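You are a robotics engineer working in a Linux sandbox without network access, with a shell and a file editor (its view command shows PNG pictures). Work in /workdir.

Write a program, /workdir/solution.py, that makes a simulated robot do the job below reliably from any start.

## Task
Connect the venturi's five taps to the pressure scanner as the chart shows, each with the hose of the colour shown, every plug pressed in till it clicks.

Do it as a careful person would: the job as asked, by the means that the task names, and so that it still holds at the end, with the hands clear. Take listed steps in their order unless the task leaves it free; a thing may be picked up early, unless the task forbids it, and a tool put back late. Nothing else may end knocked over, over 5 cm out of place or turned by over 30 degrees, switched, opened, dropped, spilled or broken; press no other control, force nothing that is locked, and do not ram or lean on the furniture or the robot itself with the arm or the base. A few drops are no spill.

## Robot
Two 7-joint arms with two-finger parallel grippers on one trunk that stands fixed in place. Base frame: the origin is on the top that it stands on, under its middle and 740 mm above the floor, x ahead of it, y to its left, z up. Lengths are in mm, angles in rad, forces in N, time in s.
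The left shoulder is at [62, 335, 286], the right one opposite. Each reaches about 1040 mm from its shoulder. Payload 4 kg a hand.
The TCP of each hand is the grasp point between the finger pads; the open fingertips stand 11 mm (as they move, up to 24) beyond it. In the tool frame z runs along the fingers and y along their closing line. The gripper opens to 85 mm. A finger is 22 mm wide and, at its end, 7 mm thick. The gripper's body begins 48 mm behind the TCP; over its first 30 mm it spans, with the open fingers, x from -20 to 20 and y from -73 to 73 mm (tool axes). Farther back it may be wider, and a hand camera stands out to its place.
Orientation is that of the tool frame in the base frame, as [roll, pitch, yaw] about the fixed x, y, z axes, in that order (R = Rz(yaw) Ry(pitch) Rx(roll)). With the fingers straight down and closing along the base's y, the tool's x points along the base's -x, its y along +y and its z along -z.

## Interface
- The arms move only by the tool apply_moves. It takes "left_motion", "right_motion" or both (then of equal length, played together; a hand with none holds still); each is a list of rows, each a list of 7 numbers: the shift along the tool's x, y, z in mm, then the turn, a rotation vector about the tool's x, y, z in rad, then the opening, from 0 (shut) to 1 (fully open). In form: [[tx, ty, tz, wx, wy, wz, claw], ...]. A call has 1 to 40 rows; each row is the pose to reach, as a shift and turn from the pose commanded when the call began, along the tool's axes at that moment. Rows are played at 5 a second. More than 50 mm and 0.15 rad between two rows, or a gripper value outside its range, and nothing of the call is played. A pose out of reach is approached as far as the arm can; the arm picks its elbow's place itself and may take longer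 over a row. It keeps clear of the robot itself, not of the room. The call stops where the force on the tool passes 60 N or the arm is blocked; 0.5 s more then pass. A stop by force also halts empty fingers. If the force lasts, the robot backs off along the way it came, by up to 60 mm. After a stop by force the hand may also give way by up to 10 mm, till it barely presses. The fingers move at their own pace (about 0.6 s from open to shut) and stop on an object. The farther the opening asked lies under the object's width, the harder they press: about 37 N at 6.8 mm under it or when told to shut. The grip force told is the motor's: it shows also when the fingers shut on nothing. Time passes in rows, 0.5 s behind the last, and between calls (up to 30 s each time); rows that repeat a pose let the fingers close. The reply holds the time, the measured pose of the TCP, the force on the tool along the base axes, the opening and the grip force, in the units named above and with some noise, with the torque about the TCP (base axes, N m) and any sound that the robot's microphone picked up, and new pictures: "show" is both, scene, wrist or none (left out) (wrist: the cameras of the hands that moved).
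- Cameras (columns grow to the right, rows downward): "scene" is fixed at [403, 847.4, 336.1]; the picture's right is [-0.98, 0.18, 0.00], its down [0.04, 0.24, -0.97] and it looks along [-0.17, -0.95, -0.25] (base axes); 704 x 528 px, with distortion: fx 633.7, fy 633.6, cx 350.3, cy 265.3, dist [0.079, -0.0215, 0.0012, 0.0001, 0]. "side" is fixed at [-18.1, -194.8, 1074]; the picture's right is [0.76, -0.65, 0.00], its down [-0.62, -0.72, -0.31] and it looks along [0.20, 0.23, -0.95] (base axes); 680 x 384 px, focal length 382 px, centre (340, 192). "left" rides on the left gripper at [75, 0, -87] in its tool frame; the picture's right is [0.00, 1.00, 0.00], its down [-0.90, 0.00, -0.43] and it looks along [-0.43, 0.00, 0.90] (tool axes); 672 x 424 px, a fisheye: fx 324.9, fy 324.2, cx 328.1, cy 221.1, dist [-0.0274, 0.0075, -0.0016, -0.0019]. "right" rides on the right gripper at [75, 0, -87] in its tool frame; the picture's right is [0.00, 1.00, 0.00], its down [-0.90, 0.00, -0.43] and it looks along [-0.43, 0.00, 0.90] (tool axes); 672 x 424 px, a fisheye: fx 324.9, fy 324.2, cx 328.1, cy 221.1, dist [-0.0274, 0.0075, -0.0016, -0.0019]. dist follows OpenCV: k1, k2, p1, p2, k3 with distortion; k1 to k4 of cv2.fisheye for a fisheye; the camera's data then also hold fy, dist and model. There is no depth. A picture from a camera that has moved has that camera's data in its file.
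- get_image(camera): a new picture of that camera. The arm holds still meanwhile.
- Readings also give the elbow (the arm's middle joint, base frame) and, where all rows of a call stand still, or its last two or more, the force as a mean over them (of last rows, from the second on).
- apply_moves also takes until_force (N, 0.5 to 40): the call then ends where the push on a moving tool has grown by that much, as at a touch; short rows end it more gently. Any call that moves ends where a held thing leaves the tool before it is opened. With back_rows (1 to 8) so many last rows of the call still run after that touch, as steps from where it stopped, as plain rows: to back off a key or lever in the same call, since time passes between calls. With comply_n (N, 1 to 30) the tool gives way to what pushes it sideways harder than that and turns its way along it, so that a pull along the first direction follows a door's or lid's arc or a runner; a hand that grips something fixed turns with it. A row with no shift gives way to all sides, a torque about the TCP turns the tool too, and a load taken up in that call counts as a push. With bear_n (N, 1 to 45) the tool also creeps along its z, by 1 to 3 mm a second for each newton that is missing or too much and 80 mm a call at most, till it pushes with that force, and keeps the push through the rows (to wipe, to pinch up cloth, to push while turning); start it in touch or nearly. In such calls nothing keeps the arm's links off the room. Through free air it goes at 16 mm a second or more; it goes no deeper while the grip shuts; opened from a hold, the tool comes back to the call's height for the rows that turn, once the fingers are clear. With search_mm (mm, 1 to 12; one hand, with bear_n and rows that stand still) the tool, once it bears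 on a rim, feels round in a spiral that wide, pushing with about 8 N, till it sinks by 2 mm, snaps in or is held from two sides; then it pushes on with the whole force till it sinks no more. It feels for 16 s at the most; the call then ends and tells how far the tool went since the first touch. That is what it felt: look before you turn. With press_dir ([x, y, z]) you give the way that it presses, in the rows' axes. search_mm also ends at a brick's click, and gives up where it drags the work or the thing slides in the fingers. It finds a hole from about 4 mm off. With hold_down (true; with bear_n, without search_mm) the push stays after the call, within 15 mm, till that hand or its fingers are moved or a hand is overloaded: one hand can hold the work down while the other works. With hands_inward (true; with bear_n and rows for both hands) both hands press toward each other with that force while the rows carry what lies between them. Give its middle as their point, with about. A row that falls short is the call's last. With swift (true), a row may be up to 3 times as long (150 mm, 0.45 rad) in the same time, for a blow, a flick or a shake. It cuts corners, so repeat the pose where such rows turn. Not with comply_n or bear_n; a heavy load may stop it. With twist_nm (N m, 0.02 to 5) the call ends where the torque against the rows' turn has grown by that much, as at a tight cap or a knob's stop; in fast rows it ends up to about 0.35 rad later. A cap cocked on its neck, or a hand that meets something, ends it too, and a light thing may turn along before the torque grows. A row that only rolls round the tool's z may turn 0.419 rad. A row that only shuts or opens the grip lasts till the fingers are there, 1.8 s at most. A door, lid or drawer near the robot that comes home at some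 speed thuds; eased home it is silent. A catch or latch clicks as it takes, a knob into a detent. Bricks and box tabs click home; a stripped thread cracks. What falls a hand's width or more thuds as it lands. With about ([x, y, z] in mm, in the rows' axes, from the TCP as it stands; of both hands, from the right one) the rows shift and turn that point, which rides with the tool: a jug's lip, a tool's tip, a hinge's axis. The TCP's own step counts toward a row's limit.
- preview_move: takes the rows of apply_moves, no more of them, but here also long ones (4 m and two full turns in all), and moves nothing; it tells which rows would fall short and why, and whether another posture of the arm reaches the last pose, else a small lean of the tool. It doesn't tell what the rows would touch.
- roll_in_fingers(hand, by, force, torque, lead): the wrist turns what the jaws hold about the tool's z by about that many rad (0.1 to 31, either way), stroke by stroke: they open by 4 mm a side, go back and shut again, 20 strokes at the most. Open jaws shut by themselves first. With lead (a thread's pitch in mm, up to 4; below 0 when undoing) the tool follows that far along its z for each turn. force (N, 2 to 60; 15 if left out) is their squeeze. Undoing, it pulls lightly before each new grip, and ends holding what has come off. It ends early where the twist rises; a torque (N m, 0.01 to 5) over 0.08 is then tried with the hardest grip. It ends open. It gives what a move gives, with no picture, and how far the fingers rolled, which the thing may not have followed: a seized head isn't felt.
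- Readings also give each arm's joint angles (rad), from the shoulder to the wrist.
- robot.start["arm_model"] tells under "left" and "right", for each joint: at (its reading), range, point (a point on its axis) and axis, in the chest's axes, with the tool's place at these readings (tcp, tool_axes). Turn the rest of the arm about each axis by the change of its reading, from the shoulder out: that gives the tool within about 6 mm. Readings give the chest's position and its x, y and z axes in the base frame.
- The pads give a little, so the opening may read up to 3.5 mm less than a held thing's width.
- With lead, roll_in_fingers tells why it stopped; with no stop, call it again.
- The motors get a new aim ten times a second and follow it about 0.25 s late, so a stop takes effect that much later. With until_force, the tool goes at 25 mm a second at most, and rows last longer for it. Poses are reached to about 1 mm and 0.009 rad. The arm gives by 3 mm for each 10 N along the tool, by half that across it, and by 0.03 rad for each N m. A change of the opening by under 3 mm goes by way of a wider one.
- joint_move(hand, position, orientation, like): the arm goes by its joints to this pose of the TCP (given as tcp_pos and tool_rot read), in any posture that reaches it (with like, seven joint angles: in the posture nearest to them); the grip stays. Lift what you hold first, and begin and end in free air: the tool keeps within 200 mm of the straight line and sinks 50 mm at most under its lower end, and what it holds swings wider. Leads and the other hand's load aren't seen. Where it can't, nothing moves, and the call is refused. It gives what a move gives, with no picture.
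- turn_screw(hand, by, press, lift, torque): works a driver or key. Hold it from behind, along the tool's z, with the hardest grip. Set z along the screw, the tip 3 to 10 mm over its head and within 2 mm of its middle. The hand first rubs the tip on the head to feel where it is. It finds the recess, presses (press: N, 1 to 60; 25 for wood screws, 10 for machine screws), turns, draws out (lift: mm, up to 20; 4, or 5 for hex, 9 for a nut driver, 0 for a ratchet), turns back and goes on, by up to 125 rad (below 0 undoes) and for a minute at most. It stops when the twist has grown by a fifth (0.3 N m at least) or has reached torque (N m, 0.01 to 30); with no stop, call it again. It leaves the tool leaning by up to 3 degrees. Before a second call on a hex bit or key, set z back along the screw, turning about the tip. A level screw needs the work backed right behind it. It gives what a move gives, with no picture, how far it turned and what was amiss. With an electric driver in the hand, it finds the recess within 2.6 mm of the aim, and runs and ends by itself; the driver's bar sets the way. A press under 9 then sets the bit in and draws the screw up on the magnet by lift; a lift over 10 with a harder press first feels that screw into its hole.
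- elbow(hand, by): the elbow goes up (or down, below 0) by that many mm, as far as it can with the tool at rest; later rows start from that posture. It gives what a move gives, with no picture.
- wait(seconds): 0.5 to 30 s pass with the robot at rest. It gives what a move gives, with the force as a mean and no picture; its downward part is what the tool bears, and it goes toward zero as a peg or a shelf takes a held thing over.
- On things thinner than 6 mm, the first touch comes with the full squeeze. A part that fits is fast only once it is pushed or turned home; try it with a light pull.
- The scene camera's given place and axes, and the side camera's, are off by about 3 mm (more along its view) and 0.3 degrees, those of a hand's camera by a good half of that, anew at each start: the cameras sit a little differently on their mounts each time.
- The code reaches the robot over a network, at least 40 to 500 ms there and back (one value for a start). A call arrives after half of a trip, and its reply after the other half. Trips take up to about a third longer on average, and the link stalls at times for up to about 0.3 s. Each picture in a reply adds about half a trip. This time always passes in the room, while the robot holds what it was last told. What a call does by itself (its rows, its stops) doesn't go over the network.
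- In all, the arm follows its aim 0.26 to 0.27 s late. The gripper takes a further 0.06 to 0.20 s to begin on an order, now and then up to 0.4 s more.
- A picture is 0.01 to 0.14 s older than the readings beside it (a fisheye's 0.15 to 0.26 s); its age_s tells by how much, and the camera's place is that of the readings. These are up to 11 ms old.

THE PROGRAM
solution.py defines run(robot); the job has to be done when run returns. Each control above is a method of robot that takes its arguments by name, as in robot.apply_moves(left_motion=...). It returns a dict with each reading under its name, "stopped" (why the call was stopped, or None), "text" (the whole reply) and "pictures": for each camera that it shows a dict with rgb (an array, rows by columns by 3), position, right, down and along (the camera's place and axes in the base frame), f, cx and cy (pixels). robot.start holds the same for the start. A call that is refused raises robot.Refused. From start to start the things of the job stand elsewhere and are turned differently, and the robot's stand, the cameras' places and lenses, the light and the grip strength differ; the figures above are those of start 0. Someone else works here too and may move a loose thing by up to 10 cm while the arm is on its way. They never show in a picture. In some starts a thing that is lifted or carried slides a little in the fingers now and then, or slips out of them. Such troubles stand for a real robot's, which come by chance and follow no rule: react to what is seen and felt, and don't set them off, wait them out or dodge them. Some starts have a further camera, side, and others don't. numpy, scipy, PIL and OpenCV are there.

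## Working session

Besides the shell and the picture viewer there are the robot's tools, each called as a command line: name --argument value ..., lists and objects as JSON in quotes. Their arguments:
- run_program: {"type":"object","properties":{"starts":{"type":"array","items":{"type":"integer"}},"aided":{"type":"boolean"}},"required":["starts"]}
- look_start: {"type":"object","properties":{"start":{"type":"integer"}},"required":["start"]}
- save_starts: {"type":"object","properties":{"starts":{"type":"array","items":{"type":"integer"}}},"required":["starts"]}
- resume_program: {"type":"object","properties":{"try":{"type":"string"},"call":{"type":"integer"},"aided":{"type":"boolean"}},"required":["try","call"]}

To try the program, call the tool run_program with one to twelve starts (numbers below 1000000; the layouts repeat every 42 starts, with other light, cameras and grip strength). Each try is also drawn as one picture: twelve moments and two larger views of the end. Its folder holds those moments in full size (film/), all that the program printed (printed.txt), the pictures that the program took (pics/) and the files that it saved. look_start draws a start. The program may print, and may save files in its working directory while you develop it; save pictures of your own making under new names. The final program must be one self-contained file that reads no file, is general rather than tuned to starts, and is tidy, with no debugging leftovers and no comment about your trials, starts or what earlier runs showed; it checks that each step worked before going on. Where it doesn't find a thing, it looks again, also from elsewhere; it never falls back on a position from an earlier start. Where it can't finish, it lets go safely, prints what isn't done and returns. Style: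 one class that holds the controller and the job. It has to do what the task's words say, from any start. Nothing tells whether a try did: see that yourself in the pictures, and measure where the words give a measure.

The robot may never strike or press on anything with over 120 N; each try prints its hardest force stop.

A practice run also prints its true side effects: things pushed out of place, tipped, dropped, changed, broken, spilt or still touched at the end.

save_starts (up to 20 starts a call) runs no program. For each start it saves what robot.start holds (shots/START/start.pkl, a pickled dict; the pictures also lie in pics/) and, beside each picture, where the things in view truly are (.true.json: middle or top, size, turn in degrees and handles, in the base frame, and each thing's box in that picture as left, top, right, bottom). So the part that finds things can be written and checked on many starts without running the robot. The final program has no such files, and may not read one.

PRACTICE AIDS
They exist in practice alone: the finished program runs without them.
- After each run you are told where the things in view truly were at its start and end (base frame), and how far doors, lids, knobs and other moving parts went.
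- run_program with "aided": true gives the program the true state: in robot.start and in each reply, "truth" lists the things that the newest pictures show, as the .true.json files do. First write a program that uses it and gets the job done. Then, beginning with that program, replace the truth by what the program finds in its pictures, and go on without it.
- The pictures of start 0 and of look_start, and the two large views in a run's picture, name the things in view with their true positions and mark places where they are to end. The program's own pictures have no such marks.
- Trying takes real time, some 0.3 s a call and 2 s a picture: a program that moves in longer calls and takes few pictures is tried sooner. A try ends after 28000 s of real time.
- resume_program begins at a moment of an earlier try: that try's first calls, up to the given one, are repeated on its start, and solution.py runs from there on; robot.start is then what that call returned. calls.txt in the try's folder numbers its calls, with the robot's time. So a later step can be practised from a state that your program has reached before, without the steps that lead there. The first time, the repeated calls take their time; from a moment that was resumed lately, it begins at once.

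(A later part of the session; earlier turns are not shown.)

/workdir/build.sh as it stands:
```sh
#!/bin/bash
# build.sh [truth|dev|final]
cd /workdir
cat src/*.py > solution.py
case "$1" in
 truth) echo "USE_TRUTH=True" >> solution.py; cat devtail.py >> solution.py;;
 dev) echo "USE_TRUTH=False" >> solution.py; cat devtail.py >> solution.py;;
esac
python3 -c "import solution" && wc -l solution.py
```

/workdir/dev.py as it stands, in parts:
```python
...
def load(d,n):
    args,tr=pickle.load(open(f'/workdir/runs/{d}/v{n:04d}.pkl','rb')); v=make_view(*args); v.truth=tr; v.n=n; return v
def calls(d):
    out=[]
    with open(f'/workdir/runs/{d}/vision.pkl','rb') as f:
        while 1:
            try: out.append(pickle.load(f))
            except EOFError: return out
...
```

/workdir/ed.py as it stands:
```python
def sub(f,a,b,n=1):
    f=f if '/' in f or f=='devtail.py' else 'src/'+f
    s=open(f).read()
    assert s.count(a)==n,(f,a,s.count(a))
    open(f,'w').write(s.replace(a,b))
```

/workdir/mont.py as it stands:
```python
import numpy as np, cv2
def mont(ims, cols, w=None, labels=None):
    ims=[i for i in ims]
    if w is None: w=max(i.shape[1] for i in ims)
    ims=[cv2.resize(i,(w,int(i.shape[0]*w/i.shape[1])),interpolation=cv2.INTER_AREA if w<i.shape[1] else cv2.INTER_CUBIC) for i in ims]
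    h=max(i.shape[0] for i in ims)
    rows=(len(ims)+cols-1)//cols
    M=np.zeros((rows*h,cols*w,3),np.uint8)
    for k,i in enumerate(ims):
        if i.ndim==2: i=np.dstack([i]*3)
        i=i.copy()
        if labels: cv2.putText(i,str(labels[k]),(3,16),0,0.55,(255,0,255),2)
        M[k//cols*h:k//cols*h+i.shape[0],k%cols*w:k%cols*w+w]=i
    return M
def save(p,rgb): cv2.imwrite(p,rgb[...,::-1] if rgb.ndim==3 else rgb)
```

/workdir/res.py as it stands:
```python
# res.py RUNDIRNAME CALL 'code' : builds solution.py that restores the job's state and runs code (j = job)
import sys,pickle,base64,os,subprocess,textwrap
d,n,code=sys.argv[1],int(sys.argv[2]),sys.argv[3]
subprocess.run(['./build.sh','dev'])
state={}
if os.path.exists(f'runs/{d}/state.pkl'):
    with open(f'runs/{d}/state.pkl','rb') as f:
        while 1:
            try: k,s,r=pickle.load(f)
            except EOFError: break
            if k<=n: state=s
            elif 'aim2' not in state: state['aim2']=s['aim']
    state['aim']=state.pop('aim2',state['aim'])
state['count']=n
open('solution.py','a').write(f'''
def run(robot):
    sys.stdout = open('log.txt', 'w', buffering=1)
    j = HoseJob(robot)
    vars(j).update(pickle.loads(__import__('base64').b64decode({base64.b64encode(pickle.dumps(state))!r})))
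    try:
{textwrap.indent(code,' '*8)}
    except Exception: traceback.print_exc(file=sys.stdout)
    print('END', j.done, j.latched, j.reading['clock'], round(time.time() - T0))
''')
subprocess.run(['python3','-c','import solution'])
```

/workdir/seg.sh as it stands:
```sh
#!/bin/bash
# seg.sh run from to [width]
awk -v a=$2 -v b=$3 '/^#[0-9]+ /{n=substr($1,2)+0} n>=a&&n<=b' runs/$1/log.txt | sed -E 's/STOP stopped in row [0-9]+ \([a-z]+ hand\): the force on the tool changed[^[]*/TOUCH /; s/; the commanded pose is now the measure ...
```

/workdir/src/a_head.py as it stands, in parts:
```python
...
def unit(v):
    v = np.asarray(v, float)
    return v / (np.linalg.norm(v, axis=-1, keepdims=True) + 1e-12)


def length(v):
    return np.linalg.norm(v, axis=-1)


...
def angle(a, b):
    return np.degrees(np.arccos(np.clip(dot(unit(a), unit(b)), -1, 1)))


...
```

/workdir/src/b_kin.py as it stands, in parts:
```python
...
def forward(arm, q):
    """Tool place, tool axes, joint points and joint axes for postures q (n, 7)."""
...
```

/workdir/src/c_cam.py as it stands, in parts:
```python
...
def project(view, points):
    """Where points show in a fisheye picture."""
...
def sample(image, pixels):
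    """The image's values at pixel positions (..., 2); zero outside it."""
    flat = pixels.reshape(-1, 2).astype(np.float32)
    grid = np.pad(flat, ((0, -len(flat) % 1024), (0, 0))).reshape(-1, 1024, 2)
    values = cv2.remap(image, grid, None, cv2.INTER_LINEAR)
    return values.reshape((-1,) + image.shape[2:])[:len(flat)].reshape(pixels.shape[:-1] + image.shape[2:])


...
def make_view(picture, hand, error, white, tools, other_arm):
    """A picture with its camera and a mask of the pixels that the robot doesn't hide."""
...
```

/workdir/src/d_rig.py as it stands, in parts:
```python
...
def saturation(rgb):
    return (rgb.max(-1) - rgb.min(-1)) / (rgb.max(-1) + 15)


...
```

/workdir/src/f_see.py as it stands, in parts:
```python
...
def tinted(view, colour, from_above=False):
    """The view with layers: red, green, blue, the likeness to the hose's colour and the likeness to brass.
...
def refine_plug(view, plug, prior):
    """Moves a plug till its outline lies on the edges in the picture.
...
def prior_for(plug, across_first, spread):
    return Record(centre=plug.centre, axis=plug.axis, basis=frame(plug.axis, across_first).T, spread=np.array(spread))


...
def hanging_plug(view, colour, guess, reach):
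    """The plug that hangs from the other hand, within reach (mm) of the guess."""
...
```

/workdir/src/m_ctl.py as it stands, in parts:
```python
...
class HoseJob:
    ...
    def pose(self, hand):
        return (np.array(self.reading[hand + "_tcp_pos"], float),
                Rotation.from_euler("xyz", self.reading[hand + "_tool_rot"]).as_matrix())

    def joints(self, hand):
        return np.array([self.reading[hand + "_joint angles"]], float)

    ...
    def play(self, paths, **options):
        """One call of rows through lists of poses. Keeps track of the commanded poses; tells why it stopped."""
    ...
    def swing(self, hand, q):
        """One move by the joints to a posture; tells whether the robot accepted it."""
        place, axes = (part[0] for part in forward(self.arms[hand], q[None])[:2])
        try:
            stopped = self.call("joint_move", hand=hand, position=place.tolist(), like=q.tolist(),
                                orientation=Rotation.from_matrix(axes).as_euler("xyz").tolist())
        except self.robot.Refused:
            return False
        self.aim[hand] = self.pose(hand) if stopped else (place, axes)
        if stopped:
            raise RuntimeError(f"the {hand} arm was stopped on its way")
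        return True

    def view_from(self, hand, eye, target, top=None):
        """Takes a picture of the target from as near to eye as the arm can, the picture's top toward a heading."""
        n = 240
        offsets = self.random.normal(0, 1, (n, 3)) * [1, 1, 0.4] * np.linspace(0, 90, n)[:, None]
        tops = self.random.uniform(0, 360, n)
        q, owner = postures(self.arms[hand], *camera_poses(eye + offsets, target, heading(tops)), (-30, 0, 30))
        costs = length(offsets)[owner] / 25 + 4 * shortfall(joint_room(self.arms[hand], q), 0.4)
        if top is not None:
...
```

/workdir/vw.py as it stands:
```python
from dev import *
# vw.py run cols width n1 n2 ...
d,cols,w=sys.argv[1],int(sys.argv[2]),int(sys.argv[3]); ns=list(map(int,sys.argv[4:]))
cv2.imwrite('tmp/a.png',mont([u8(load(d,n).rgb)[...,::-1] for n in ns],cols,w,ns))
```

```bash
cd /workdir && python3 - <<'E'
from ed import sub
sub('m_ctl.py','''        except self.robot.Refused:
            return False
        self.aim[hand] = self.pose(hand) if stopped else (place, axes)
        if stopped:
            raise RuntimeError(f"the {hand} arm was stopped on its way")
        return True
''','''        except self.robot.Refused:
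            return q[5] * self.joints(hand)[0, 5] < 0 and self.bend_wrist_over(hand, q)
        self.aim[hand] = self.pose(hand) if stopped else (place, axes)
        if stopped:
            raise RuntimeError(f"the {hand} arm was stopped on its way")
        return True

    def bend_wrist_over(self, hand, q):
        """Goes by rows to a posture with the wrist bent the other way; tells whether the arm followed."""
        places, axes = forward(self.arms[hand], np.linspace(self.joints(hand)[0], q, 40))[:2]
        if self.play({hand: list(zip(places, axes))}):
            raise RuntimeError(f"the {hand} arm was stopped on its way")
        return np.abs(self.joints(hand) - q).max() < 0.5
''')
E
python3 res.py 018_start7 250 'j.attempt(j.advance,"green"); print(j.held)'
```

```text
1633 solution.py
```

resume_program --try "018_start7" --call 250

```text
start 7: the program ran to its end; ended at 597 s after 22 calls; force stops 0; side effects: vt green hose a is still touched; vt green hose b is still touched; picture: runs/019_start7/film.png
truly, at the start (base frame, mm): red pressure hose middle [195.0, -195.0, 4.0]; red hose plug middle [79.0, -174.0, 8.0], turned -87.0 degrees; red hose plug middle [307.0, -163.0, 8.0], turned -87.0 degrees; yellow pressure hose middle [345.0, -263.0, 4.0]; yellow hose plug middle [229.0, -280.0, 8.0], turned -69.0 degrees; yellow hose plug middle [442.0, -196.0, 8.0], turned -68.0 degrees; green pressure hose middle [291.0, -45.0, 4.0]; green hose plug middle [176.0, -22.0, 8.0], turned -88.0 degrees; green hose plug middle [404.0, -13.0, 8.0], turned -88.0 degrees; blue pressure hose middle [250.0, -241.0, 4.0]; blue hose plug middle [136.0, -219.0, 8.0], turned -90.0 degrees; blue hose plug middle [364.0, -220.0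, 8.0], turned -90.0 degrees; white pressure hose middle [355.0, -65.0, 7.0]; white hose plug middle [250.0, -15.0, 8.0], turned -102.0 degrees; white hose plug middle [473.0, -64.0, 8.0], turned -103.0 degrees; hose chart middle [487.0, 237.0, 133.0], turned -92.0 degrees
truly, at the end (base frame, mm): red pressure hose middle [252.0, 286.0, 98.0]; red hose plug middle [205.0, 320.0, 57.0], turned 168.0 degrees; red hose plug middle [325.0, 265.0, 55.0], turned 100.0 degrees; yellow pressure hose middle [265.0, 222.0, 107.0]; yellow hose plug middle [325.0, 155.0, 56.0], turned 120.0 degrees; yellow hose plug middle [205.0, 265.0, 57.0], turned 158.0 degrees; green pressure hose middle [410.0, -59.0, 292.0]; green hose plug middle [378.0, -81.0, 179.0], turned -33.0 degrees; green hose plug middle [449.0, 19.0, 322.0], turned -42.0 degrees; blue pressure hose middle [250.0, -241.0, 4.0]; blue hose plug middle [136.0, -219.0, 8.0], turned -90.0 degrees; blue hose plug middle [365.0, -220.0, 8.0], turned -91.0 degrees; white pressure hose middle [258.0, 170.0, 105.0]; white hose plug middle [325.0, 210.0, 55.0], turned 12.0 degrees; white hose plug middle [205.0, 100.0, 57.0], turned 169.0 degrees; hose chart middle [487.0, 237.0, 133.0], turned -92.0 degrees
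```

```bash
cd /workdir && ./seg.sh 019_start7 0 300 220
```

```text
>> take_other_end [green left]
 = held_plug {centre=[-1.34 -0.51 25.75] axis=[ 0.69 -0.02 0.72] score=0.83} 
 = plan_meeting {cost=1.48 socket={left:[325.38 319.67 48.09] right:[205.06 209.96 49.88]} lean={left:75.00 right:195.00} yaw=168.00 spot=[400. -90. 180.]} 
REFUSED joint_move it found no way there; nothing moved [1.031, 0.361, -0.253, 1.684, -1.463, -0.358, 0.419] [0.809, 0.46, -0.437, 1.441, -0.822, 0.322, -0.333] [-0.297, 0.019, 0.309, 1.606, -0.007, 1.518, 0.604] left
#252 569s apply l [ 278.6 -368.3 444.4] F[-0. -0. -0.] w16.2 
#253 573s joint l [ 309.5 -258.2 373.3] F[-0. -1. -1.] w16.2 q[ 0.58 0.56 -0.63 1.19 -0.16 1.01 -1.09] 
#254 576s joint l [464.2 -19.5 350. ] F[ 0. -1. -1.] w16.2 q[ 0.37 0.65 -0.78 0.95 0.44 1.68 -1.83] 
#255 579s joint r [ 362.5 -309.4 303.9] F[ 1. -0. -0.] w84.6 q[ 0.13 0.09 -0.35 1.86 0.41 1.37 0.79] 
#256 581s joint r [272.2 -88.5 268.1] F[ 0. -0. 0.] w84.6 q[ 0.52 0.17 -1.03 2.12 0.82 1.23 0.97] 
#257 583s joint r [285.3 -65.5 232.1] F[ 0. -0. -0.] w84.6 q[ 0.63 0.33 -0.97 2.12 0.96 1.24 0.8 ] 
 = hanging_plug {centre=[ 413.8 -122.93 180.15] axis=[ 0.03 -0.22 -0.97] score=0.66} 
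#259 584s wait 
 = hanging_plug {centre=[ 417.05 -125.47 179.29] axis=[ 0.04 -0.24 -0.97] score=0.70} 
#261 587s apply l [446.6 16.2 350.5] F[0. 1. 1.] w16.2 
 = hanging_plug {centre=[395.75 -87.31 181.58] axis=[ 0.07 -0.27 -0.96] score=0.64} 
#263 589s apply r [342. -75.2 212.4] F[ 0. -1. -1.] w84.6 
 = hanging_plug {centre=[384.38 -80.8 184.6 ] axis=[ 0.08 -0.24 -0.97] score=0.64} 
#265 591s wait 
 = hanging_plug {centre=[383.7 -80.58 184.59] axis=[ 0.1 -0.24 -0.97] score=0.64} 
#267 593s apply r [373.9 -79.5 201.4] F[ 1. -0. 1.] w84.6 
 = hanging_plug {centre=[382.26 -81.54 185.79] axis=[ 0.1 -0.25 -0.96] score=0.63} 
#269 594s apply r [372.9 -79.7 202.8] F[ 0. -1. 0.] w84.6 
#270 596s apply r [372.9 -79.7 202.5] F[ 0. 0. -0.] w15.6 
 = held_plug {centre=[ 7.99 0.24 17.46] axis=[ 0.6 -0.01 0.8 ] score=0.63} 
{'left': namespace(centre=array([-1.34, -0.51, 25.75]), axis=array([ 0.69, -0.02, 0.72]), score=np.float32(0.8315632)), 'right': namespace(centre=array([ 7.99, 0.24, 17.46]), axis=array([ 0.6 , -0.01, 0.8 ]), score=np.fl
END ['red', 'white', 'yellow'] 6 596.4 1024
```

```bash
cd /workdir && ./seg.sh 018_start65 100 222 200
```

```text
#101 216s joint r [ 349.2 -303.5 389.6] F[-1. 0. 0.] w85.6 q[-0.66 -0.15 -0.67 1.7 -0.03 1.45 -1.44] 
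#102 218s joint r [ 329.5 -512. 380. ] F[-0. 0. 1.] w85.6 q[-0.79 0.04 -0.2 1.59 0.01 1.52 -1.51] 
#103 221s joint l [478.7 253.1 307.5] F[ 0. 0. -0.] w84.9 q[ 0.51 0.32 0.52 1.51 -0.2 1.39 -2.25] 
#104 224s joint l [382. -71.3 218.2] F[ 1. -0. -0.] w84.9 q[ 1.29 0.62 0.69 1.41 -0.4 1.26 -2.48] 
#105 225s joint l [387.1 -81.3 164.9] F[ 0. -0. 0.] w84.9 q[ 1.27 0.7 0.65 1.45 -0.44 1.15 -2.44] 
 = plug_near {centre=[340.28 -23.87 7.14] axis=[-0.89 0.46 -0.01] score=0.91} 
#107 227s apply l [385.4 -80.9 84.8] F[-1. -0. -0.] w84.9 
 = plug_near {centre=[340.14 -23.91 7.55] axis=[-0.89 0.46 -0. ] score=0.92} 
#109 229s apply l [385.2 -80.5 50. ] F[-0. 1. 0.] w30.5 
#110 231s apply l [386.2 -81.2 24.7] F[ 0. -1. 0.] w30.5 {'until_force': 8} 
#111 233s apply l [386.2 -81.3 24.9] F[-0. 0. 0.] w4.2 
#112 237s apply l [385.7 -82. 305.2] F[ 0. 0. -0.] w4.2 
>> take_other_end [red left]
 = plan_meeting {cost=0.82 socket={left:[254.97 270.2 50.12] right:[374.96 214.96 48.46]} lean={left:0.00 right:0.00} yaw=288.00 spot=[ 330. -140. 180.]} 
#113 240s joint l [353.4 -70.4 309.3] F[0. 1. 0.] w4.2 q[ 0.94 0.46 0.01 1.26 -0.01 1.43 -2.19] 
#114 244s joint r [ 366.6 -251. 232.2] F[ 0. 0. -0.] w85.6 q[-0.17 0.32 0.11 1.95 -0.56 1.31 -0.7 ] 
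 = hanging_plug {centre=[ 320.14 -110.43 147.57] axis=[-0.21 -0.35 -0.91] score=0.85} 
#116 245s wait 
 = hanging_plug {centre=[ 320.45 -108.91 147.32] axis=[-0.23 -0.35 -0.91] score=0.85} 
 = plan_meeting {cost=5.44 socket={left:[254.97 270.2 50.12] right:[374.96 214.96 48.46]} lean={left:0.00 right:0.00} yaw=312.00 spot=[ 330. -140. 180.]} 
#118 248s joint l [ 363.5 -101.7 342.1] F[ 1. -0. -1.] w4.2 q[ 0.96 0.53 0.02 1.03 -0.01 1.58 -2.21] 
#119 250s joint r [ 408.2 -226.6 231.4] F[ 1. 0. -0.] w85.6 q[-0.03 0.51 0.06 1.63 -0.44 1.5 -0.6 ] 
 = hanging_plug {centre=[ 333.16 -144.02 179.73] axis=[-0.18 -0.42 -0.89] score=0.95} 
#121 251s apply l [360.4 -97.5 342.7] F[-0. 1. 0.] w4.2 
 = hanging_plug {centre=[ 339.8 -138.69 178.81] axis=[-0.13 -0.4 -0.91] score=0.95} 
#123 252s wait 
 = hanging_plug {centre=[ 347.29 -143.23 178.86] axis=[-0.1 -0.42 -0.9 ] score=0.95} 
#125 254s wait 
 = hanging_plug {centre=[ 341.22 -141.05 178.65] axis=[-0.13 -0.41 -0.9 ] score=0.94} 
#127 256s wait 
 = hanging_plug {centre=[ 334.38 -140.16 179.39] axis=[-0.17 -0.41 -0.9 ] score=0.83} 
#129 257s wait 
 = hanging_plug {centre=[ 352.89 -144.83 179.04] axis=[-0.07 -0.42 -0.9 ] score=0.94} 
#131 258s wait 
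 = hanging_plug {centre=[ 331.41 -137.81 179.69] axis=[-0.16 -0.41 -0.9 ] score=0.94} 
#133 260s wait 
 = hanging_plug {centre=[ 315.63 -133.05 181.72] axis=[-0.26 -0.38 -0.89] score=0.84} 
#135 261s wait 
 = hanging_plug {centre=[ 337.57 -140.13 178.84] axis=[-0.15 -0.4 -0.9 ] score=0.84} 
#137 263s wait 
 = hanging_plug {centre=[ 356.89 -146.51 179.42] axis=[-0.05 -0.44 -0.9 ] score=0.85} 
#139 264s wait 
#140 266s apply r [ 390. -184.8 213.2] F[ 0. 1. -0.] w85.6 
 = hanging_plug {centre=[ 335.31 -139.91 179.38] axis=[-0.17 -0.4 -0.9 ] score=0.94} 
#142 267s wait 
 = hanging_plug {centre=[ 321.47 -135.93 181.38] axis=[-0.23 -0.38 -0.9 ] score=0.94} 
#144 269s wait 
 = hanging_plug {centre=[ 348.09 -144.01 179.43] axis=[-0.1 -0.41 -0.91] score=0.94} 
#146 270s wait 
 = hanging_plug {centre=[ 347.1 -142.93 178.85] axis=[-0.09 -0.42 -0.9 ] score=0.95} 
#148 272s apply r [ 352.9 -145.6 199.4] F[0. 0. 0.] w85.6 
 = hanging_plug {centre=[ 352.73 -142.45 179.44] axis=[-0.09 -0.39 -0.92] score=0.86} 
#150 274s wait 
 = hanging_plug {centre=[ 341.22 -142.72 179.67] axis=[-0.14 -0.41 -0.9 ] score=0.95} 
#152 275s wait 
 = hanging_plug {centre=[ 332.42 -142.09 180.63] axis=[-0.22 -0.4 -0.89] score=0.94} 
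#154 276s wait 
 = hanging_plug {centre=[ 318.33 -135.08 182.58] axis=[-0.25 -0.37 -0.9 ] score=0.82} 
#156 278s wait 
 = hanging_plug {centre=[ 321.98 -135.96 181.93] axis=[-0.2 -0.39 -0.9 ] score=0.93} 
#158 279s wait 
 = hanging_plug {centre=[ 341.55 -142.74 179.77] axis=[-0.17 -0.39 -0.9 ] score=0.85} 
#160 281s wait 
 = hanging_plug {centre=[ 325.44 -139.49 181.63] axis=[-0.18 -0.4 -0.9 ] score=0.94} 
#162 282s wait 
 = hanging_plug {centre=[ 327.49 -139.33 181.35] axis=[-0.17 -0.4 -0.9 ] score=0.94} 
#164 284s apply r [ 334.5 -142.8 201.6] F[ 0. 0. -1.] w85.6 
#165 286s apply r [ 334.3 -142.3 201.3] F[1. 0. 0.] w15.7 
 = held_plug None 
#167 288s apply r [ 334.4 -142.3 201.3] F[ 1. 0. -1.] w85.3 
#168 290s apply r [ 387.8 -214.9 226.6] F[ 0. 0. -0.] w85.3 
Setback: the fingers missed the hanging plug
>> withdraw []
#169 291s apply l [360.7 -96.9 380. ] F[ 1. 0. -1.] w4.2 r [ 387.9 -213.5 249.1] F[-1. 0. -0.] w85.3 
>> take_other_end [red left]
 = plan_meeting {cost=1.41 socket={left:[254.97 270.2 50.12] right:[374.96 214.96 48.46]} lean={left:0.00 right:0.00} yaw=288.00 spot=[ 330. -140. 180.]} 
#170 294s joint r [ 330.2 -511.7 379.8] F[ 0. -1. 0.] w85.3 q[-0.53 0.02 0.07 1.6 -0. 1.51 -0.98] 
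#171 296s joint l [379.4 -84.7 309.4] F[ 1. -0. -3.] w4.2 q[ 0.91 0.52 -0.01 1.15 0.01 1.46 -1.76] 
#172 298s joint r [ 366.3 -250.9 231.8] F[ 1. -0. 0.] w85.3 q[-0.17 0.32 0.11 1.95 -0.56 1.31 -0.71] 
 = hanging_plug {centre=[ 352.83 -125.28 145.85] axis=[-0.26 -0.4 -0.88] score=0.95} 
#174 300s wait 
 = hanging_plug {centre=[320.67 -95.14 149.61] axis=[-0.43 -0.25 -0.87] score=0.84} 
#176 301s wait 
 = hanging_plug {centre=[ 334.21 -107.15 145.9 ] axis=[-0.35 -0.3 -0.89] score=0.85} 
#178 303s wait 
 = hanging_plug {centre=[ 330.71 -106.22 146.68] axis=[-0.37 -0.3 -0.88] score=0.85} 
#180 306s apply l [ 378.1 -120.4 341.9] F[ 0. -1. -1.] w4.2 
 = hanging_plug {centre=[ 323.93 -136.72 181.31] axis=[-0.4 -0.27 -0.88] score=0.84} 
#182 307s wait 
 = hanging_plug {centre=[ 353.21 -163.97 179.83] axis=[-0.24 -0.39 -0.89] score=0.86} 
#184 308s wait 
 = hanging_plug {centre=[ 325.64 -139.83 181.68] axis=[-0.39 -0.29 -0.88] score=0.84} 
#186 310s wait 
 = hanging_plug {centre=[ 335.8 -149.9 179.89] axis=[-0.36 -0.31 -0.88] score=0.95} 
#188 311s wait 
 = hanging_plug {centre=[ 347.04 -158.52 179.31] axis=[-0.27 -0.38 -0.88] score=0.85} 
#190 313s wait 
 = hanging_plug {centre=[ 336.21 -147.22 179.48] axis=[-0.36 -0.28 -0.89] score=0.95} 
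#192 314s wait 
 = hanging_plug {centre=[ 344.42 -154.1 178.97] axis=[-0.31 -0.33 -0.89] score=0.86} 
#194 315s wait 
 = hanging_plug {centre=[ 309.61 -130.97 188.31] axis=[-0.43 -0.27 -0.86] score=0.88} 
#196 317s wait 
 = hanging_plug {centre=[ 352.69 -153.34 178.54] axis=[-0.23 -0.35 -0.91] score=0.86} 
#198 318s wait 
#199 320s apply r [ 368.1 -201.2 211.3] F[ 0. -0. -0.] w85.3 
 = hanging_plug {centre=[ 342.91 -148.3 178.69] axis=[-0.29 -0.32 -0.9 ] score=0.94} 
#201 321s wait 
 = hanging_plug {centre=[ 337.36 -149.16 179.97] axis=[-0.32 -0.34 -0.89] score=0.94} 
#203 323s wait 
 = hanging_plug {centre=[ 340.87 -151.21 179.64] axis=[-0.3 -0.34 -0.89] score=0.95} 
#205 324s wait 
 = hanging_plug {centre=[ 340.35 -150.03 179.54] axis=[-0.3 -0.34 -0.89] score=0.96} 
#207 326s apply r [ 345.7 -156.4 199.5] F[ 0. 0. -1.] w85.3 
 = hanging_plug {centre=[ 338.2 -141.26 179.73] axis=[-0.32 -0.27 -0.91] score=0.95} 
#209 327s wait 
 = hanging_plug {centre=[ 336.93 -146.05 179.84] axis=[-0.34 -0.3 -0.89] score=0.95} 
#211 329s wait 
 = hanging_plug {centre=[ 337.22 -146.01 180.02] axis=[-0.33 -0.29 -0.9 ] score=0.95} 
#213 330s apply r [ 342.8 -152.4 199. ] F[ 0. 0. -0.] w85.3 
#214 332s apply r [ 342.8 -152.5 199.5] F[-0. -0. 0.] w0.0 
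 = held_plug None 
#216 334s apply r [ 342.9 -152.5 199.5] F[ 1. -0. 0.] w84.9 
#217 336s apply r [ 360.9 -240.6 226.4] F[-0. -1. -1.] w84.9 
Setback: the fingers missed the hanging plug
>> withdraw []
#218 337s apply l [ 378.3 -118.9 380. ] F[ 0. -2. -1.] w4.2 r [ 361.8 -240.6 249.5] F[ 0. -1. -1.] w84.9 
>> set_down [left]
#219 340s joint r [ 329.9 -511.6 380.5] F[ 0. -0. 0.] w84.9 q[-0.53 0.02 0.07 1.6 -0.01 1.52 -0.97] 
#220 341s joint l [ 379.7 -180.6 330.2] F[ 0. -0. -0.] w4.2 q[ 1.01 0.77 -0.01 0.64 0.01 1.74 -1.79] 
#221 354s apply l [ 320.3 -179.8 40.1] F[ 0. -0. -1.] w4.2 {'until_force': 6} 
#222 355s apply l [ 320.4 -179.8 40.2] F[-0. -0. -0.] w40.4 
>> withdraw []
```

```bash
cd /workdir && python3 vw.py 018_start65 2 672 163 166 212 215
```

```text
(no output)
```

View /workdir/tmp/a.png

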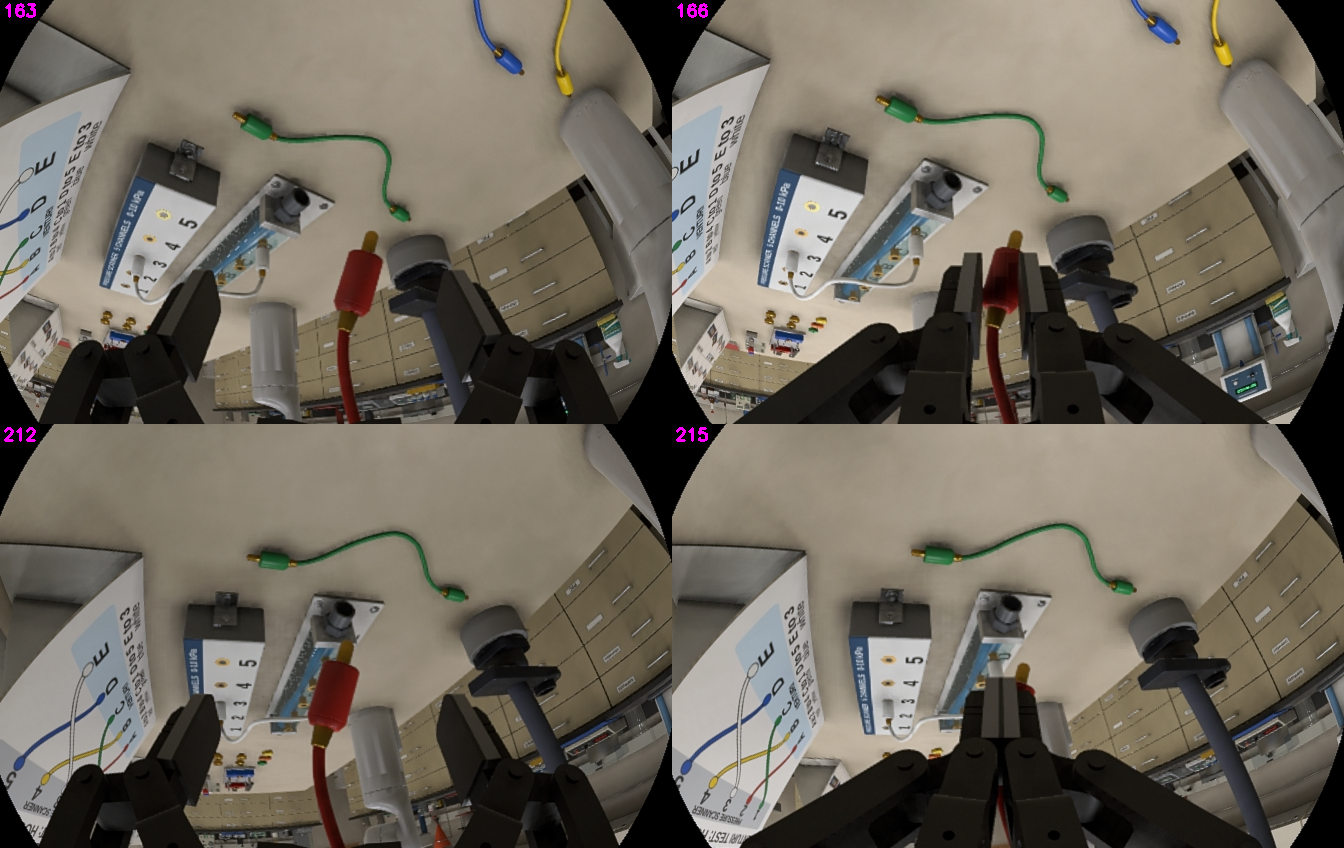

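```bash
cd /workdir && ./seg.sh 018_start54 112 132 200; ./seg.sh 018_start42 212 222 200; ./seg.sh 018_start66 183 215 200; python3 vw.py 018_start54 2 672 $(ls runs/018_start54 | grep -E '^v01(2[3-9])' | sed -E 's/v0*([0-9]+).pkl/\1/' | tail -2)
```

```text
#112 259s joint l [ 417.2 -101.7 349.5] F[ 1. 0. -1.] w16.1 q[ 0.98 0.63 0.25 0.84 -0.14 1.68 -1.22] 
#113 264s joint r [ 302.5 -333.7 329.6] F[-0. 1. 0.] w85.3 q[ 0.39 -0.08 0.03 1.92 0.29 1.46 0.54] 
#114 267s joint r [ 257.7 -244.9 304.1] F[ 0. -0. -1.] w85.3 q[ 1.36 -0.19 0.04 2.24 0.6 1.39 0.99] 
#115 269s joint r [222.9 -94.1 270.2] F[ 0. 0. -0.] w85.3 q[ 1.51 0.2 -0.02 1.97 0.53 1.38 0.78] 
#116 270s joint r [235.7 -71.6 231.7] F[0. 0. 0.] w85.3 q[ 1.48 0.31 -0.01 1.97 0.56 1.28 0.74] 
 = hanging_plug {centre=[ 344.77 -195.36 174.49] axis=[ 0.14 -0.12 -0.98] score=0.64} 
#118 272s wait 
 = hanging_plug {centre=[ 345.04 -195.78 174.44] axis=[ 0.14 -0.12 -0.98] score=0.66} 
#120 276s apply l [401.9 -44.7 355.7] F[ 0. -0. 0.] w16.1 
 = hanging_plug {centre=[ 324.42 -130.42 181.66] axis=[ 0.17 -0.14 -0.98] score=0.71} 
#122 278s wait 
 = hanging_plug {centre=[ 325.43 -131.54 181.35] axis=[ 0.18 -0.14 -0.97] score=0.71} 
#124 280s apply r [278.9 -98.4 212.2] F[0. 0. 0.] w85.3 
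 = hanging_plug {centre=[ 324.2 -130.81 181.94] axis=[ 0.18 -0.14 -0.97] score=0.61} 
#126 282s apply r [ 314.5 -124.9 198.9] F[-0. 0. 0.] w85.3 
 = hanging_plug None 
Setback: the hanging plug was not found
>> withdraw []
#128 285s apply l [401.9 -44.9 379.3] F[-0. 1. 0.] w16.1 r [ 315. -124.1 250. ] F[ 0. -0. 0.] w85.3 
>> take_other_end [white left]
 = held_plug {centre=[-0.93 -0.13 24.27] axis=[0.71 0.01 0.71] score=0.69} 
 = plan_meeting {cost=2.48 socket={left:[325.11 209.87 48.69] right:[205.02 99.99 50.36]} lean={left:315.00 right:180.00} yaw=144.00 spot=[ 240. -110. 180.]} 
#130 290s joint r [ 364.1 -264.9 272.3] F[ 0. 1. -0.] w85.3 q[0.74 0.23 0.03 1.91 0.52 1.37 0.67] 
#131 293s joint r [ 364.5 -390.1 312.5] F[-0. -0. -1.] w85.3 q[0.11 0.13 0.06 1.75 0.26 1.44 0.64] 
#132 296s joint r [ 329.5 -511.2 379.9] F[ 0. 0. -1.] w85.3 q[-0.5 0.02 0.1 1.6 -0. 1.51 0.6 ] 
#212 434s apply r [ 407.6 -241.3 330.6] F[-0. 0. -0.] w85.3 
#213 436s apply r [ 437.7 -281.6 382.3] F[-0. 0. 0.] w85.3 
>> take_other_end [yellow left]
 = held_plug {centre=[ 5.04 -0.03 21.05] axis=[0.6 0. 0.8] score=0.78} 
 = plan_meeting {cost=4.73 socket={left:[324.94 154.93 47.94] right:[205.15 265.23 49.76]} lean={left:285.00 right:240.00} yaw=168.00 spot=[300. -40. 180.]} 
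#215 441s joint r [ 329.6 -511.2 379.8] F[-1. 0. 1.] w85.3 q[-0.44 0.02 0.17 1.6 -0.01 1.52 2.18] 
#216 445s joint l [ 286.7 -145.9 305.8] F[-0. 0. -1.] w15.8 q[ 0.75 0.48 -0.13 1.36 -0.46 1.28 -0.57] 
#217 448s joint l [ 329.2 -130. 347. ] F[ 0. -1. -0.] w15.8 q[ 0.98 0.55 -0.13 0.98 0.07 1.61 0.18] 
Setback: no clear way for the right arm
>> withdraw []
#218 479s apply l [ 328.5 -130.8 380.4] F[-0. 0. -2.] w15.8 
>> take_other_end [yellow left]
 = held_plug {centre=[ 3.54 -0.15 23.44] axis=[0.62 0. 0.79] score=0.76} 
 = plan_meeting {cost=4.74 socket={left:[324.94 154.93 47.94] right:[205.15 265.23 49.76]} lean={left:285.00 right:240.00} yaw=168.00 spot=[300. -40. 180.]} 
#220 483s joint l [ 329.5 -130.5 347.3] F[-0. -1. -0.] w15.8 q[ 0.97 0.56 -0.13 0.98 0.07 1.61 0.18] 
#221 489s joint r [ 303. -339.7 395.4] F[ 0. -1. 1.] w85.3 q[ 0.37 -0.31 0.1 1.85 0.24 1.45 2.44] 
#222 492s joint r [ 249.5 -256.6 394.9] F[-0. -1. -0.] w85.3 q[ 1.16 -0.64 0. 2.11 0.5 1.39 2.7 ] 
#183 423s wait 
 = hanging_plug {centre=[311.38 14.59 165.28] axis=[-0.07 0.2 -0.98] score=0.78} 
#185 426s apply l [195.3 -75.1 368. ] F[-1. 1. -1.] w16.1 
 = hanging_plug {centre=[304. -49.9 182.22] axis=[-0.1 0.21 -0.97] score=0.79} 
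#187 428s wait 
 = hanging_plug {centre=[305.1 -50.17 182.65] axis=[-0.1 0.22 -0.97] score=0.79} 
#189 430s apply r [343. -93.1 212.6] F[-1. 0. -0.] w85.2 
 = hanging_plug {centre=[305.43 -50.52 182.98] axis=[-0.1 0.21 -0.97] score=0.77} 
#191 433s apply r [311.7 -59.5 199.1] F[-0. 0. 0.] w85.2 
 = hanging_plug {centre=[305.31 -50.53 182.98] axis=[-0.09 0.21 -0.97] score=0.78} 
#193 435s apply r [312.2 -58.6 199.1] F[-0. -2. -1.] w85.2 
#194 437s apply r [312.2 -58.6 199. ] F[ 0. -0. 1.] w16.0 
 = held_plug {centre=[ 4.79 0.07 19.8 ] axis=[0.61 0.02 0.79] score=0.77} 
>> plug_in [yellow]
 = plan_carry {left:240.00 right:285.00} 
#196 443s apply l [196.5 248.2 195. ] F[ 0. -0. 1.] w16.1 r [328. 146.8 196.9] F[-1. 1. 0.] w16.0 
#197 445s apply l [197.3 250.8 109. ] F[ 0. -0. -0.] w16.1 r [327.3 147. 110. ] F[-0. 1. 0.] w16.0 
>> press_in [yellow right]
 = held_plug {centre=[ 4.4 0.03 20.63] axis=[0.61 0.01 0.8 ] score=0.81} 
#199 447s apply r [327.9 147. 95.2] F[-1. 0. 0.] w16.0 
#200 450s apply r [327.2 146.5 85.1] F[-1. 1. 0.] w16.0 {'until_force': 6} TOUCH 
 = height_of 4.69 
 = height_of 4.69 
#201 455s apply r [327.2 146.6 79.6] F[-2. 2. 0.] w16.0 {'until_force': 15} TOUCH ['heard: snap']
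 = press_in True 
>> press_in [yellow left]
 = held_plug {centre=[ 1.76 0.35 24.46] axis=[ 0.82 -0.04 0.57] score=0.80} 
 = press_in False 
#203 458s apply l [198.1 250.9 195.6] F[ 1. -1. -1.] w16.1 r [329.3 146.8 196.6] F[-1. 1. 0.] w16.0 ['heard: pop']
#204 464s apply l [195.8 -72.5 367.4] F[-0. 1. -0.] w16.1 r [312.2 -58.8 201.7] F[-1. 1. -1.] w16.0 
>> let_go [left]
#205 466s apply l [168.3 -78.1 329.2] F[-0. -0. 0.] w16.1 r [311.2 -57.6 301.5] F[ 0. -1. -0.] w16.0 
#206 468s apply l [168.5 -78.1 329.2] F[-1. 1. -0.] w85.2 
#207 470s apply l [117.3 -83.5 380.8] F[ 0. -1. 0.] w85.2 
Setback: the plug in the left hand did not click
>> withdraw []
#208 471s apply r [312.7 -55.6 381. ] F[ 0. 1. -0.] w16.0 
>> take_other_end [yellow right]
 = held_plug {centre=[ 4.27 0.01 20.55] axis=[0.62 0.01 0.78] score=0.70} 
 = plan_meeting {cost=5.16 socket={right:[204.97 265. 50.04] left:[325.1 155.11 48.36]} lean={right:240.00 left:315.00} yaw=48.00 spot=[300. -40. 180.]} 
#210 476s joint l [ 80.5 -5.7 350. ] F[0. 1. 0.] w85.2 q[ 0.43 0.57 -1.74 1.63 0.56 1.61 1.17] 
#211 480s joint l [344.1 178.6 315.4] F[ 0. 1. -0.] w85.2 q[-0.08 0.3 -0.87 1.62 0.28 1.56 1.93] 
#212 483s joint l [329.6 511.8 380. ] F[-1. -1. 0.] w85.2 q[-0.64 0.03 -0.04 1.6 0. 1.51 2.7 ] 
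#213 486s joint r [247.3 -58.5 346.5] F[ 0. -1. -1.] w16.0 q[ 0.29 0.27 -0.3 1.61 -0.43 1.62 -0.13] 
#214 490s joint r [219.5 -55.3 332. ] F[ 1. -0. 0.] w16.0 q[ 0.2 0.25 -0.77 1.62 -0.1 1.53 0.71] 
#215 493s joint r [206.9 -20.3 347.2] F[ 0. 0. -1.] w16.0 q[ 0.14 0.23 -1.21 1.62 0.22 1.44 1.57] 
```

View /workdir/tmp/a.png

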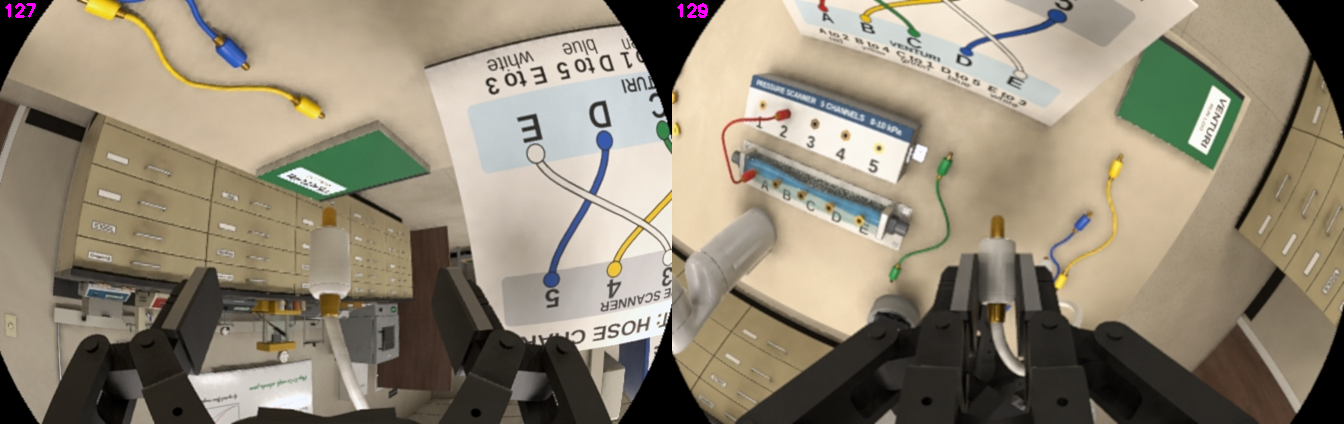

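```bash
cd /workdir && ./build.sh dev && cat dev.py | head -60; cat e16.py; cat > e17.py <<'E'
import pickle, numpy as np, solution as S
S.SAVE=False
args,_=pickle.load(open('runs/018_start54/v0127.pkl','rb'))
v=S.make_view(*args)
print(args[3], v.rgb[255:265,325:335].mean((0,1)), S.saturation(v.rgb)[230:290:6,312:348:4].round(2))
g=S.Record(centre=np.array([324.2,-130.81,181.94]),axis=S.unit([0.18,-0.14,-0.97]))
t=S.tinted(v,'white')
print(S.refine_plug(t,g,S.prior_for(g,g.centre-v.place,[30,10,10,.2,.3])))
E
python3 e17.py
```

```text
1633 solution.py
import glob,pickle,json,sys,time
for f in sorted(glob.glob('/workdir/src/[a-l]_*.py')): exec(compile(open(f).read(),f,'exec'))
from mont import *
np.set_printoptions(precision=2,suppress=True,linewidth=170)
def views(d): return [make_view(v['pic'],v['hand'],np.zeros(6),np.ones(3),v['tools'],v['body']) for v in pickle.load(open(d+'/views.pkl','rb'))]
def u8(x): return np.clip(x,0,255).astype(np.uint8)
def truth(i):
    T={}
    for f in glob.glob(f'/workdir/shots/{i}/pics/000_*.true.json'):
        for t in json.load(open(f))['things']: T[(t['name'],tuple(t['centre']))]=t
    return list(T.values())
def load(d,n):
    args,tr=pickle.load(open(f'/workdir/runs/{d}/v{n:04d}.pkl','rb')); v=make_view(*args); v.truth=tr; v.n=n; return v
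def calls(d):
    out=[]
    with open(f'/workdir/runs/{d}/vision.pkl','rb') as f:
        while 1:
            try: out.append(pickle.load(f))
            except EOFError: return out
def nums(a): return [x[1] for x in (a if isinstance(a,list) else [a])]
def crop(v,c,mm=40,size=200,img=None,marks=()):
    p=project(v,c); r=mm/length(c-v.place)*v.focal[0]; k=size/(2*r)
    M=np.array([[k,0,size/2-k*p[0]],[0,k,size/2-k*p[1]]])
    im=cv2.warpAffine(u8(v.rgb)[...,::-1] if img is None else img,M,(size,size),flags=cv2.INTER_CUBIC)
    if im.ndim==2: im=np.dstack([im]*3)
    for pts,col in marks:
        for q in pts.reshape(-1,2): cv2.circle(im,np.clip((q*k+M[:,2])*16,-1e5,1e5).astype(int).tolist(),14,col,-1,cv2.LINE_AA,4)
    return im
def tplugs(v,colour): return [t for t in v.truth if t['name']==colour+' hose plug']
def true_grip(views,col,hand,near=None):
    p,R=views[0].tools[hand][:2]
    ts=[t for v in views for t in tplugs(v,col) if length(p-t['centre'])<50]
    if not ts: return None
    t=ts[0]; c=(t['centre']-p)@R; s=np.arange(-180,180,.5); loc=np.c_[np.sin(np.radians(s)),0*s,np.cos(np.radians(s))]; ax=loc@R.T
    hose=[h for v in views for h in v.truth if h['name']==col+' pressure hose']
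    k=np.array(hose[0]['corners'],float); k=k[np.abs(length(k-t['centre'])-26).argmin()]
    e=np.abs(angle(ax,-UP)-t['tilt'])+0.1*angle(ax,t['centre']-k)
    i=e.argmin(); return Record(centre=c-6*loc[i],axis=loc[i],slant=s[i],tilt=t['tilt'],raw=c)
from dev import *
import dev,collections
HS=[(0.17,0.56,0.27),(0.23,0.56,0.27),(0.27,0.56,0.28),(0.31,0.56,0.31)]
R=collections.defaultdict(list)
for d in sorted(glob.glob('runs/01[78]_start*')):
    d=d[5:]; k=0
    for name,a,r in calls(d):
        if name in('lying_plugs','plug_near','hanging_plug','held_plug') and a[1]=='green':
            k+=1
            if name!='lying_plugs' and k%3: continue
            v=load(d,a[0][1]); row=[]
            for h in HS:
                HUES['green']=h; x=getattr(dev,name)(v,*a[1:])
                if name=='lying_plugs':
                    row.append([x[0].score if x else 0,x[1].score if len(x)>1 else 0,min(length(x[0].centre-p.centre) for p in r) if x and r else 0,len(tube_pieces(v,'green',x[0])) if x else 0])
                else: row.append([x.score if x else 0,length(x.centre-r.centre) if x and r else 0,angle(x.axis,r.axis) if x and r else 0])
            R[name].append(row)
for n,v in R.items():
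    v=np.array(v); print(n,len(v)); print(np.c_[v.min(0),np.median(v,0),v.max(0)])
[1.05 1.02 0.93] [154.69 143.69 123.53] [[0.26 0.24 0.2  0.19 0.19 0.18 0.16 0.15 0.18]
 [0.22 0.2  0.2  0.19 0.18 0.17 0.16 0.16 0.15]
 [0.21 0.2  0.2  0.19 0.19 0.17 0.18 0.16 0.16]
 [0.19 0.19 0.19 0.18 0.19 0.18 0.18 0.16 0.14]
 [0.19 0.19 0.18 0.18 0.18 0.18 0.18 0.17 0.15]
 [0.19 0.19 0.19 0.19 0.18 0.19 0.18 0.17 0.16]
 [0.18 0.18 0.18 0.19 0.18 0.19 0.18 0.18 0.16]
 [0.17 0.17 0.17 0.16 0.16 0.17 0.17 0.16 0.15]
 [0.15 0.15 0.15 0.15 0.15 0.15 0.16 0.15 0.14]
 [0.13 0.15 0.13 0.13 0.13 0.14 0.14 0.13 0.14]]
namespace(centre=array([ 323.23, -129.96,  182.14]), axis=array([ 0.19, -0.14, -0.97]), score=np.float32(0.5916008))
```

```bash
cd /workdir && cat > e17.py <<'E'
from dev import *
rows=[]
for d in sorted(glob.glob('runs/01[4-8]_start*')):
    d=d[5:]
    try: cs=calls(d)
    except FileNotFoundError: continue
    o={}
    for name,a,r in cs:
        if name in('hanging_plug','held_plug','plug_near') and a[1]=='white' and r:
            try: v=load(d,a[0][1])
            except Exception as e: continue
            p=project(v,r.centre+np.outer(np.arange(-8,9,2),r.axis))
            o.setdefault(name,[]).append(float(saturation(sample(v.rgb,p).mean(0))))
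    print(d,{k[:4]:round(max(x),2) for k,x in o.items()})
E
python3 e17.py
```

```text
015_start0 {'plug': 0.07, 'held': 0.14, 'hang': 0.17}
015_start10 {'plug': 0.02, 'held': 0.05, 'hang': 0.09}
015_start11 {'plug': 0.02, 'held': 0.17, 'hang': 0.08}
015_start12 {'plug': 0.02, 'held': 0.07, 'hang': 0.12}
015_start13 {'plug': 0.02, 'held': 0.56, 'hang': 0.12}
015_start14 {'plug': 0.01, 'held': 0.13, 'hang': 0.13}
015_start15 {'plug': 0.02, 'held': 0.06, 'hang': 0.11}
015_start2 {'plug': 0.04, 'hang': 0.13, 'held': 0.1}
015_start3 {'plug': 0.02, 'held': 0.03, 'hang': 0.14}
015_start4 {'plug': 0.01, 'held': 0.09, 'hang': 0.12}
015_start5 {'plug': 0.01, 'held': 0.09, 'hang': 0.06}
015_start6 {'plug': 0.08, 'held': 0.15, 'hang': 0.08}
016_start0 {}
017_start0 {'plug': 0.05, 'held': 0.13, 'hang': 0.16}
017_start15 {'plug': 0.03, 'held': 0.07, 'hang': 0.12}
017_start16 {'plug': 0.03, 'held': 0.34, 'hang': 0.11}
017_start17 {'plug': 0.03, 'held': 0.08, 'hang': 0.14}
017_start18 {'plug': 0.03, 'held': 0.07, 'hang': 0.11}
017_start19 {'plug': 0.02, 'held': 0.04, 'hang': 0.05}
017_start20 {'plug': 0.02, 'held': 0.07, 'hang': 0.1}
017_start21 {'plug': 0.01, 'held': 0.14, 'hang': 0.14}
017_start22 {'plug': 0.02, 'held': 0.16, 'hang': 0.06}
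017_start23 {'plug': 0.01, 'held': 0.11, 'hang': 0.1}
017_start24 {'plug': 0.0, 'held': 0.29, 'hang': 0.07}
017_start25 {'plug': 0.01, 'held': 0.14, 'hang': 0.12}
018_start1 {'plug': 0.04, 'held': 0.07, 'hang': 0.14}
018_start26 {'plug': 0.03, 'held': 0.13, 'hang': 0.14}
018_start27 {'plug': 0.03, 'held': 0.07, 'hang': 0.08}
018_start42 {'plug': 0.03, 'held': 0.07, 'hang': 0.13}
018_start44 {'plug': 0.05, 'hang': 0.17, 'held': 0.09}
018_start54 {'plug': 0.11, 'held': 0.15, 'hang': 0.18}
018_start57 {'plug': 0.02, 'held': 0.07, 'hang': 0.11}
018_start65 {'plug': 0.01, 'held': 0.11, 'hang': 0.08}
018_start66 {'plug': 0.03, 'held': 0.06, 'hang': 0.13}
018_start7 {'plug': 0.02, 'held': 0.14, 'hang': 0.11}
018_start8 {'plug': 0.03, 'held': 0.07, 'hang': 0.14}
018_start9 {'plug': 0.01, 'held': 0.1, 'hang': 0.09}
```

```bash
cd /workdir && cat > e17.py <<'E'
from dev import *
import dev
T=[np.ones(3),np.array([1.02,1,0.96]),np.array([1.03,1,0.94]),np.array([1.045,1,0.91])]
R=[]
for d in sorted(glob.glob('runs/01[578]_start*')):
    d=d[5:]
    k=0
    for name,a,r in calls(d):
        if name=='hanging_plug' and a[1]=='white':
            k+=1
            if r and k not in (1,3,5): continue
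            v=load(d,a[0][1]); rgb=v.rgb; row=[]
            for t in T:
                v.rgb=(rgb/t).astype(np.float32); x=hanging_plug(v,*a[1:])
                row.append([x.score if x else 0,length(x.centre-r.centre) if x and r else 0,angle(x.axis,r.axis) if x and r else 0])
            row=np.array(row); R.append(row)
            if row[:,0].min()<0.5 or row[:,1].max()>6: print(d,a[0][1],a[3],row.T.round(2).tolist())
v=np.array(R); print(len(v)); print(np.c_[v.min(0),np.median(v,0),v.max(0)])
E
time python3 e17.py
```

```text
015_start2 118 15 [[0, 0, 0, 0], [0, 0, 0, 0], [0, 0, 0, 0]]
015_start3 139 150 [[0.47, 0.51, 0.51, 0.5], [0.0, 10.09, 6.27, 7.62], [0.0, 3.06, 1.95, 2.5]]
015_start3 143 150 [[0.48, 0.5, 0.51, 0.51], [0.0, 6.83, 2.34, 2.0], [0.0, 1.75, 0.46, 0.28]]
017_start22 58 40 [[0.55, 0.49, 0.47, 0.45], [0.0, 1.45, 1.51, 1.52], [0.0, 0.43, 0.5, 0.59]]
018_start54 127 15 [[0.0, 0.67, 0.68, 0.67], [0.0, 0.0, 0.0, 0.0], [0.0, 0.0, 0.0, 0.0]]
109
[[ 0.    0.    0.    0.68  0.    0.    0.8   0.    0.  ]
 [ 0.    0.    0.    0.69  0.4   0.22  0.84 10.09  3.06]
 [ 0.    0.    0.    0.68  0.51  0.31  0.84  6.27  3.63]
 [ 0.    0.    0.    0.66  0.55  0.39  0.83  7.62  4.1 ]]
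real	2m34.562s
user	2m36.526s
sys	0m16.263s
```

```bash
cd /workdir && ./seg.sh 015_start2 108 122 200; python3 vw.py 015_start2 2 600 116 118 2>&1 | tail -1; cp tmp/a.png tmp/b.png;  python3 vw.py 017_start22 2 600 58 56 2>&1 | tail -1; python3 -c "
import cv2,numpy as np
a,b=cv2.imread('tmp/a.png'),cv2.imread('tmp/b.png'); cv2.imwrite('tmp/a.png',np.vstack([b,a]))"
```

```text
#109 251s wait 
 = hanging_plug {centre=[ 359.23 -154.48 151.69] axis=[-0.47 -0. -0.88] score=0.77} 
#111 254s apply l [ 376.7 -125. 344.8] F[-0. 0. -1.] w4.0 
 = hanging_plug {centre=[ 331.44 -139.68 180.23] axis=[-0.44 -0.03 -0.9 ] score=0.77} 
#113 257s apply r [ 295.1 -114.6 213.7] F[ 0. -1. 0.] w84.8 
 = hanging_plug {centre=[ 327.25 -137.37 181.32] axis=[-0.43 -0.03 -0.9 ] score=0.66} 
#115 259s wait 
 = hanging_plug {centre=[ 327.24 -137.46 181.44] axis=[-0.43 -0.03 -0.9 ] score=0.65} 
#117 262s apply r [ 326.4 -137.6 202. ] F[-2. 1. -0.] w84.8 
 = hanging_plug None 
Setback: the hanging plug was not found
>> withdraw []
#119 264s apply l [ 376.6 -123.7 378.5] F[ 2. -0. 1.] w4.0 r [ 327.1 -137.5 249. ] F[-2. -0. -2.] w84.8 
>> take_other_end [white left]
 = plan_meeting {cost=0.90 socket={left:[254.93 100.22 49.95] right:[375.17 209.92 48.29]} lean={left:0.00 right:0.00} yaw=264.00 spot=[400. -90. 180.]} 
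#120 267s joint r [ 263.5 -243.7 248.6] F[1. 0. 0.] w84.8 q[ 0.31 0.08 -0.11 2.02 0.02 1.31 1.51] 
#121 270s joint r [ 205.7 -247.4 292.3] F[ 0. -0. 0.] w84.8 q[-0.27 0.05 -0.25 2.04 -0.28 1.57 1.55] 
#122 272s joint r [ 329.9 -512. 380.2] F[-0. 1. 0.] w84.8 q[-0.55 0.03 0.06 1.6 -0. 1.52 1.65] 
```

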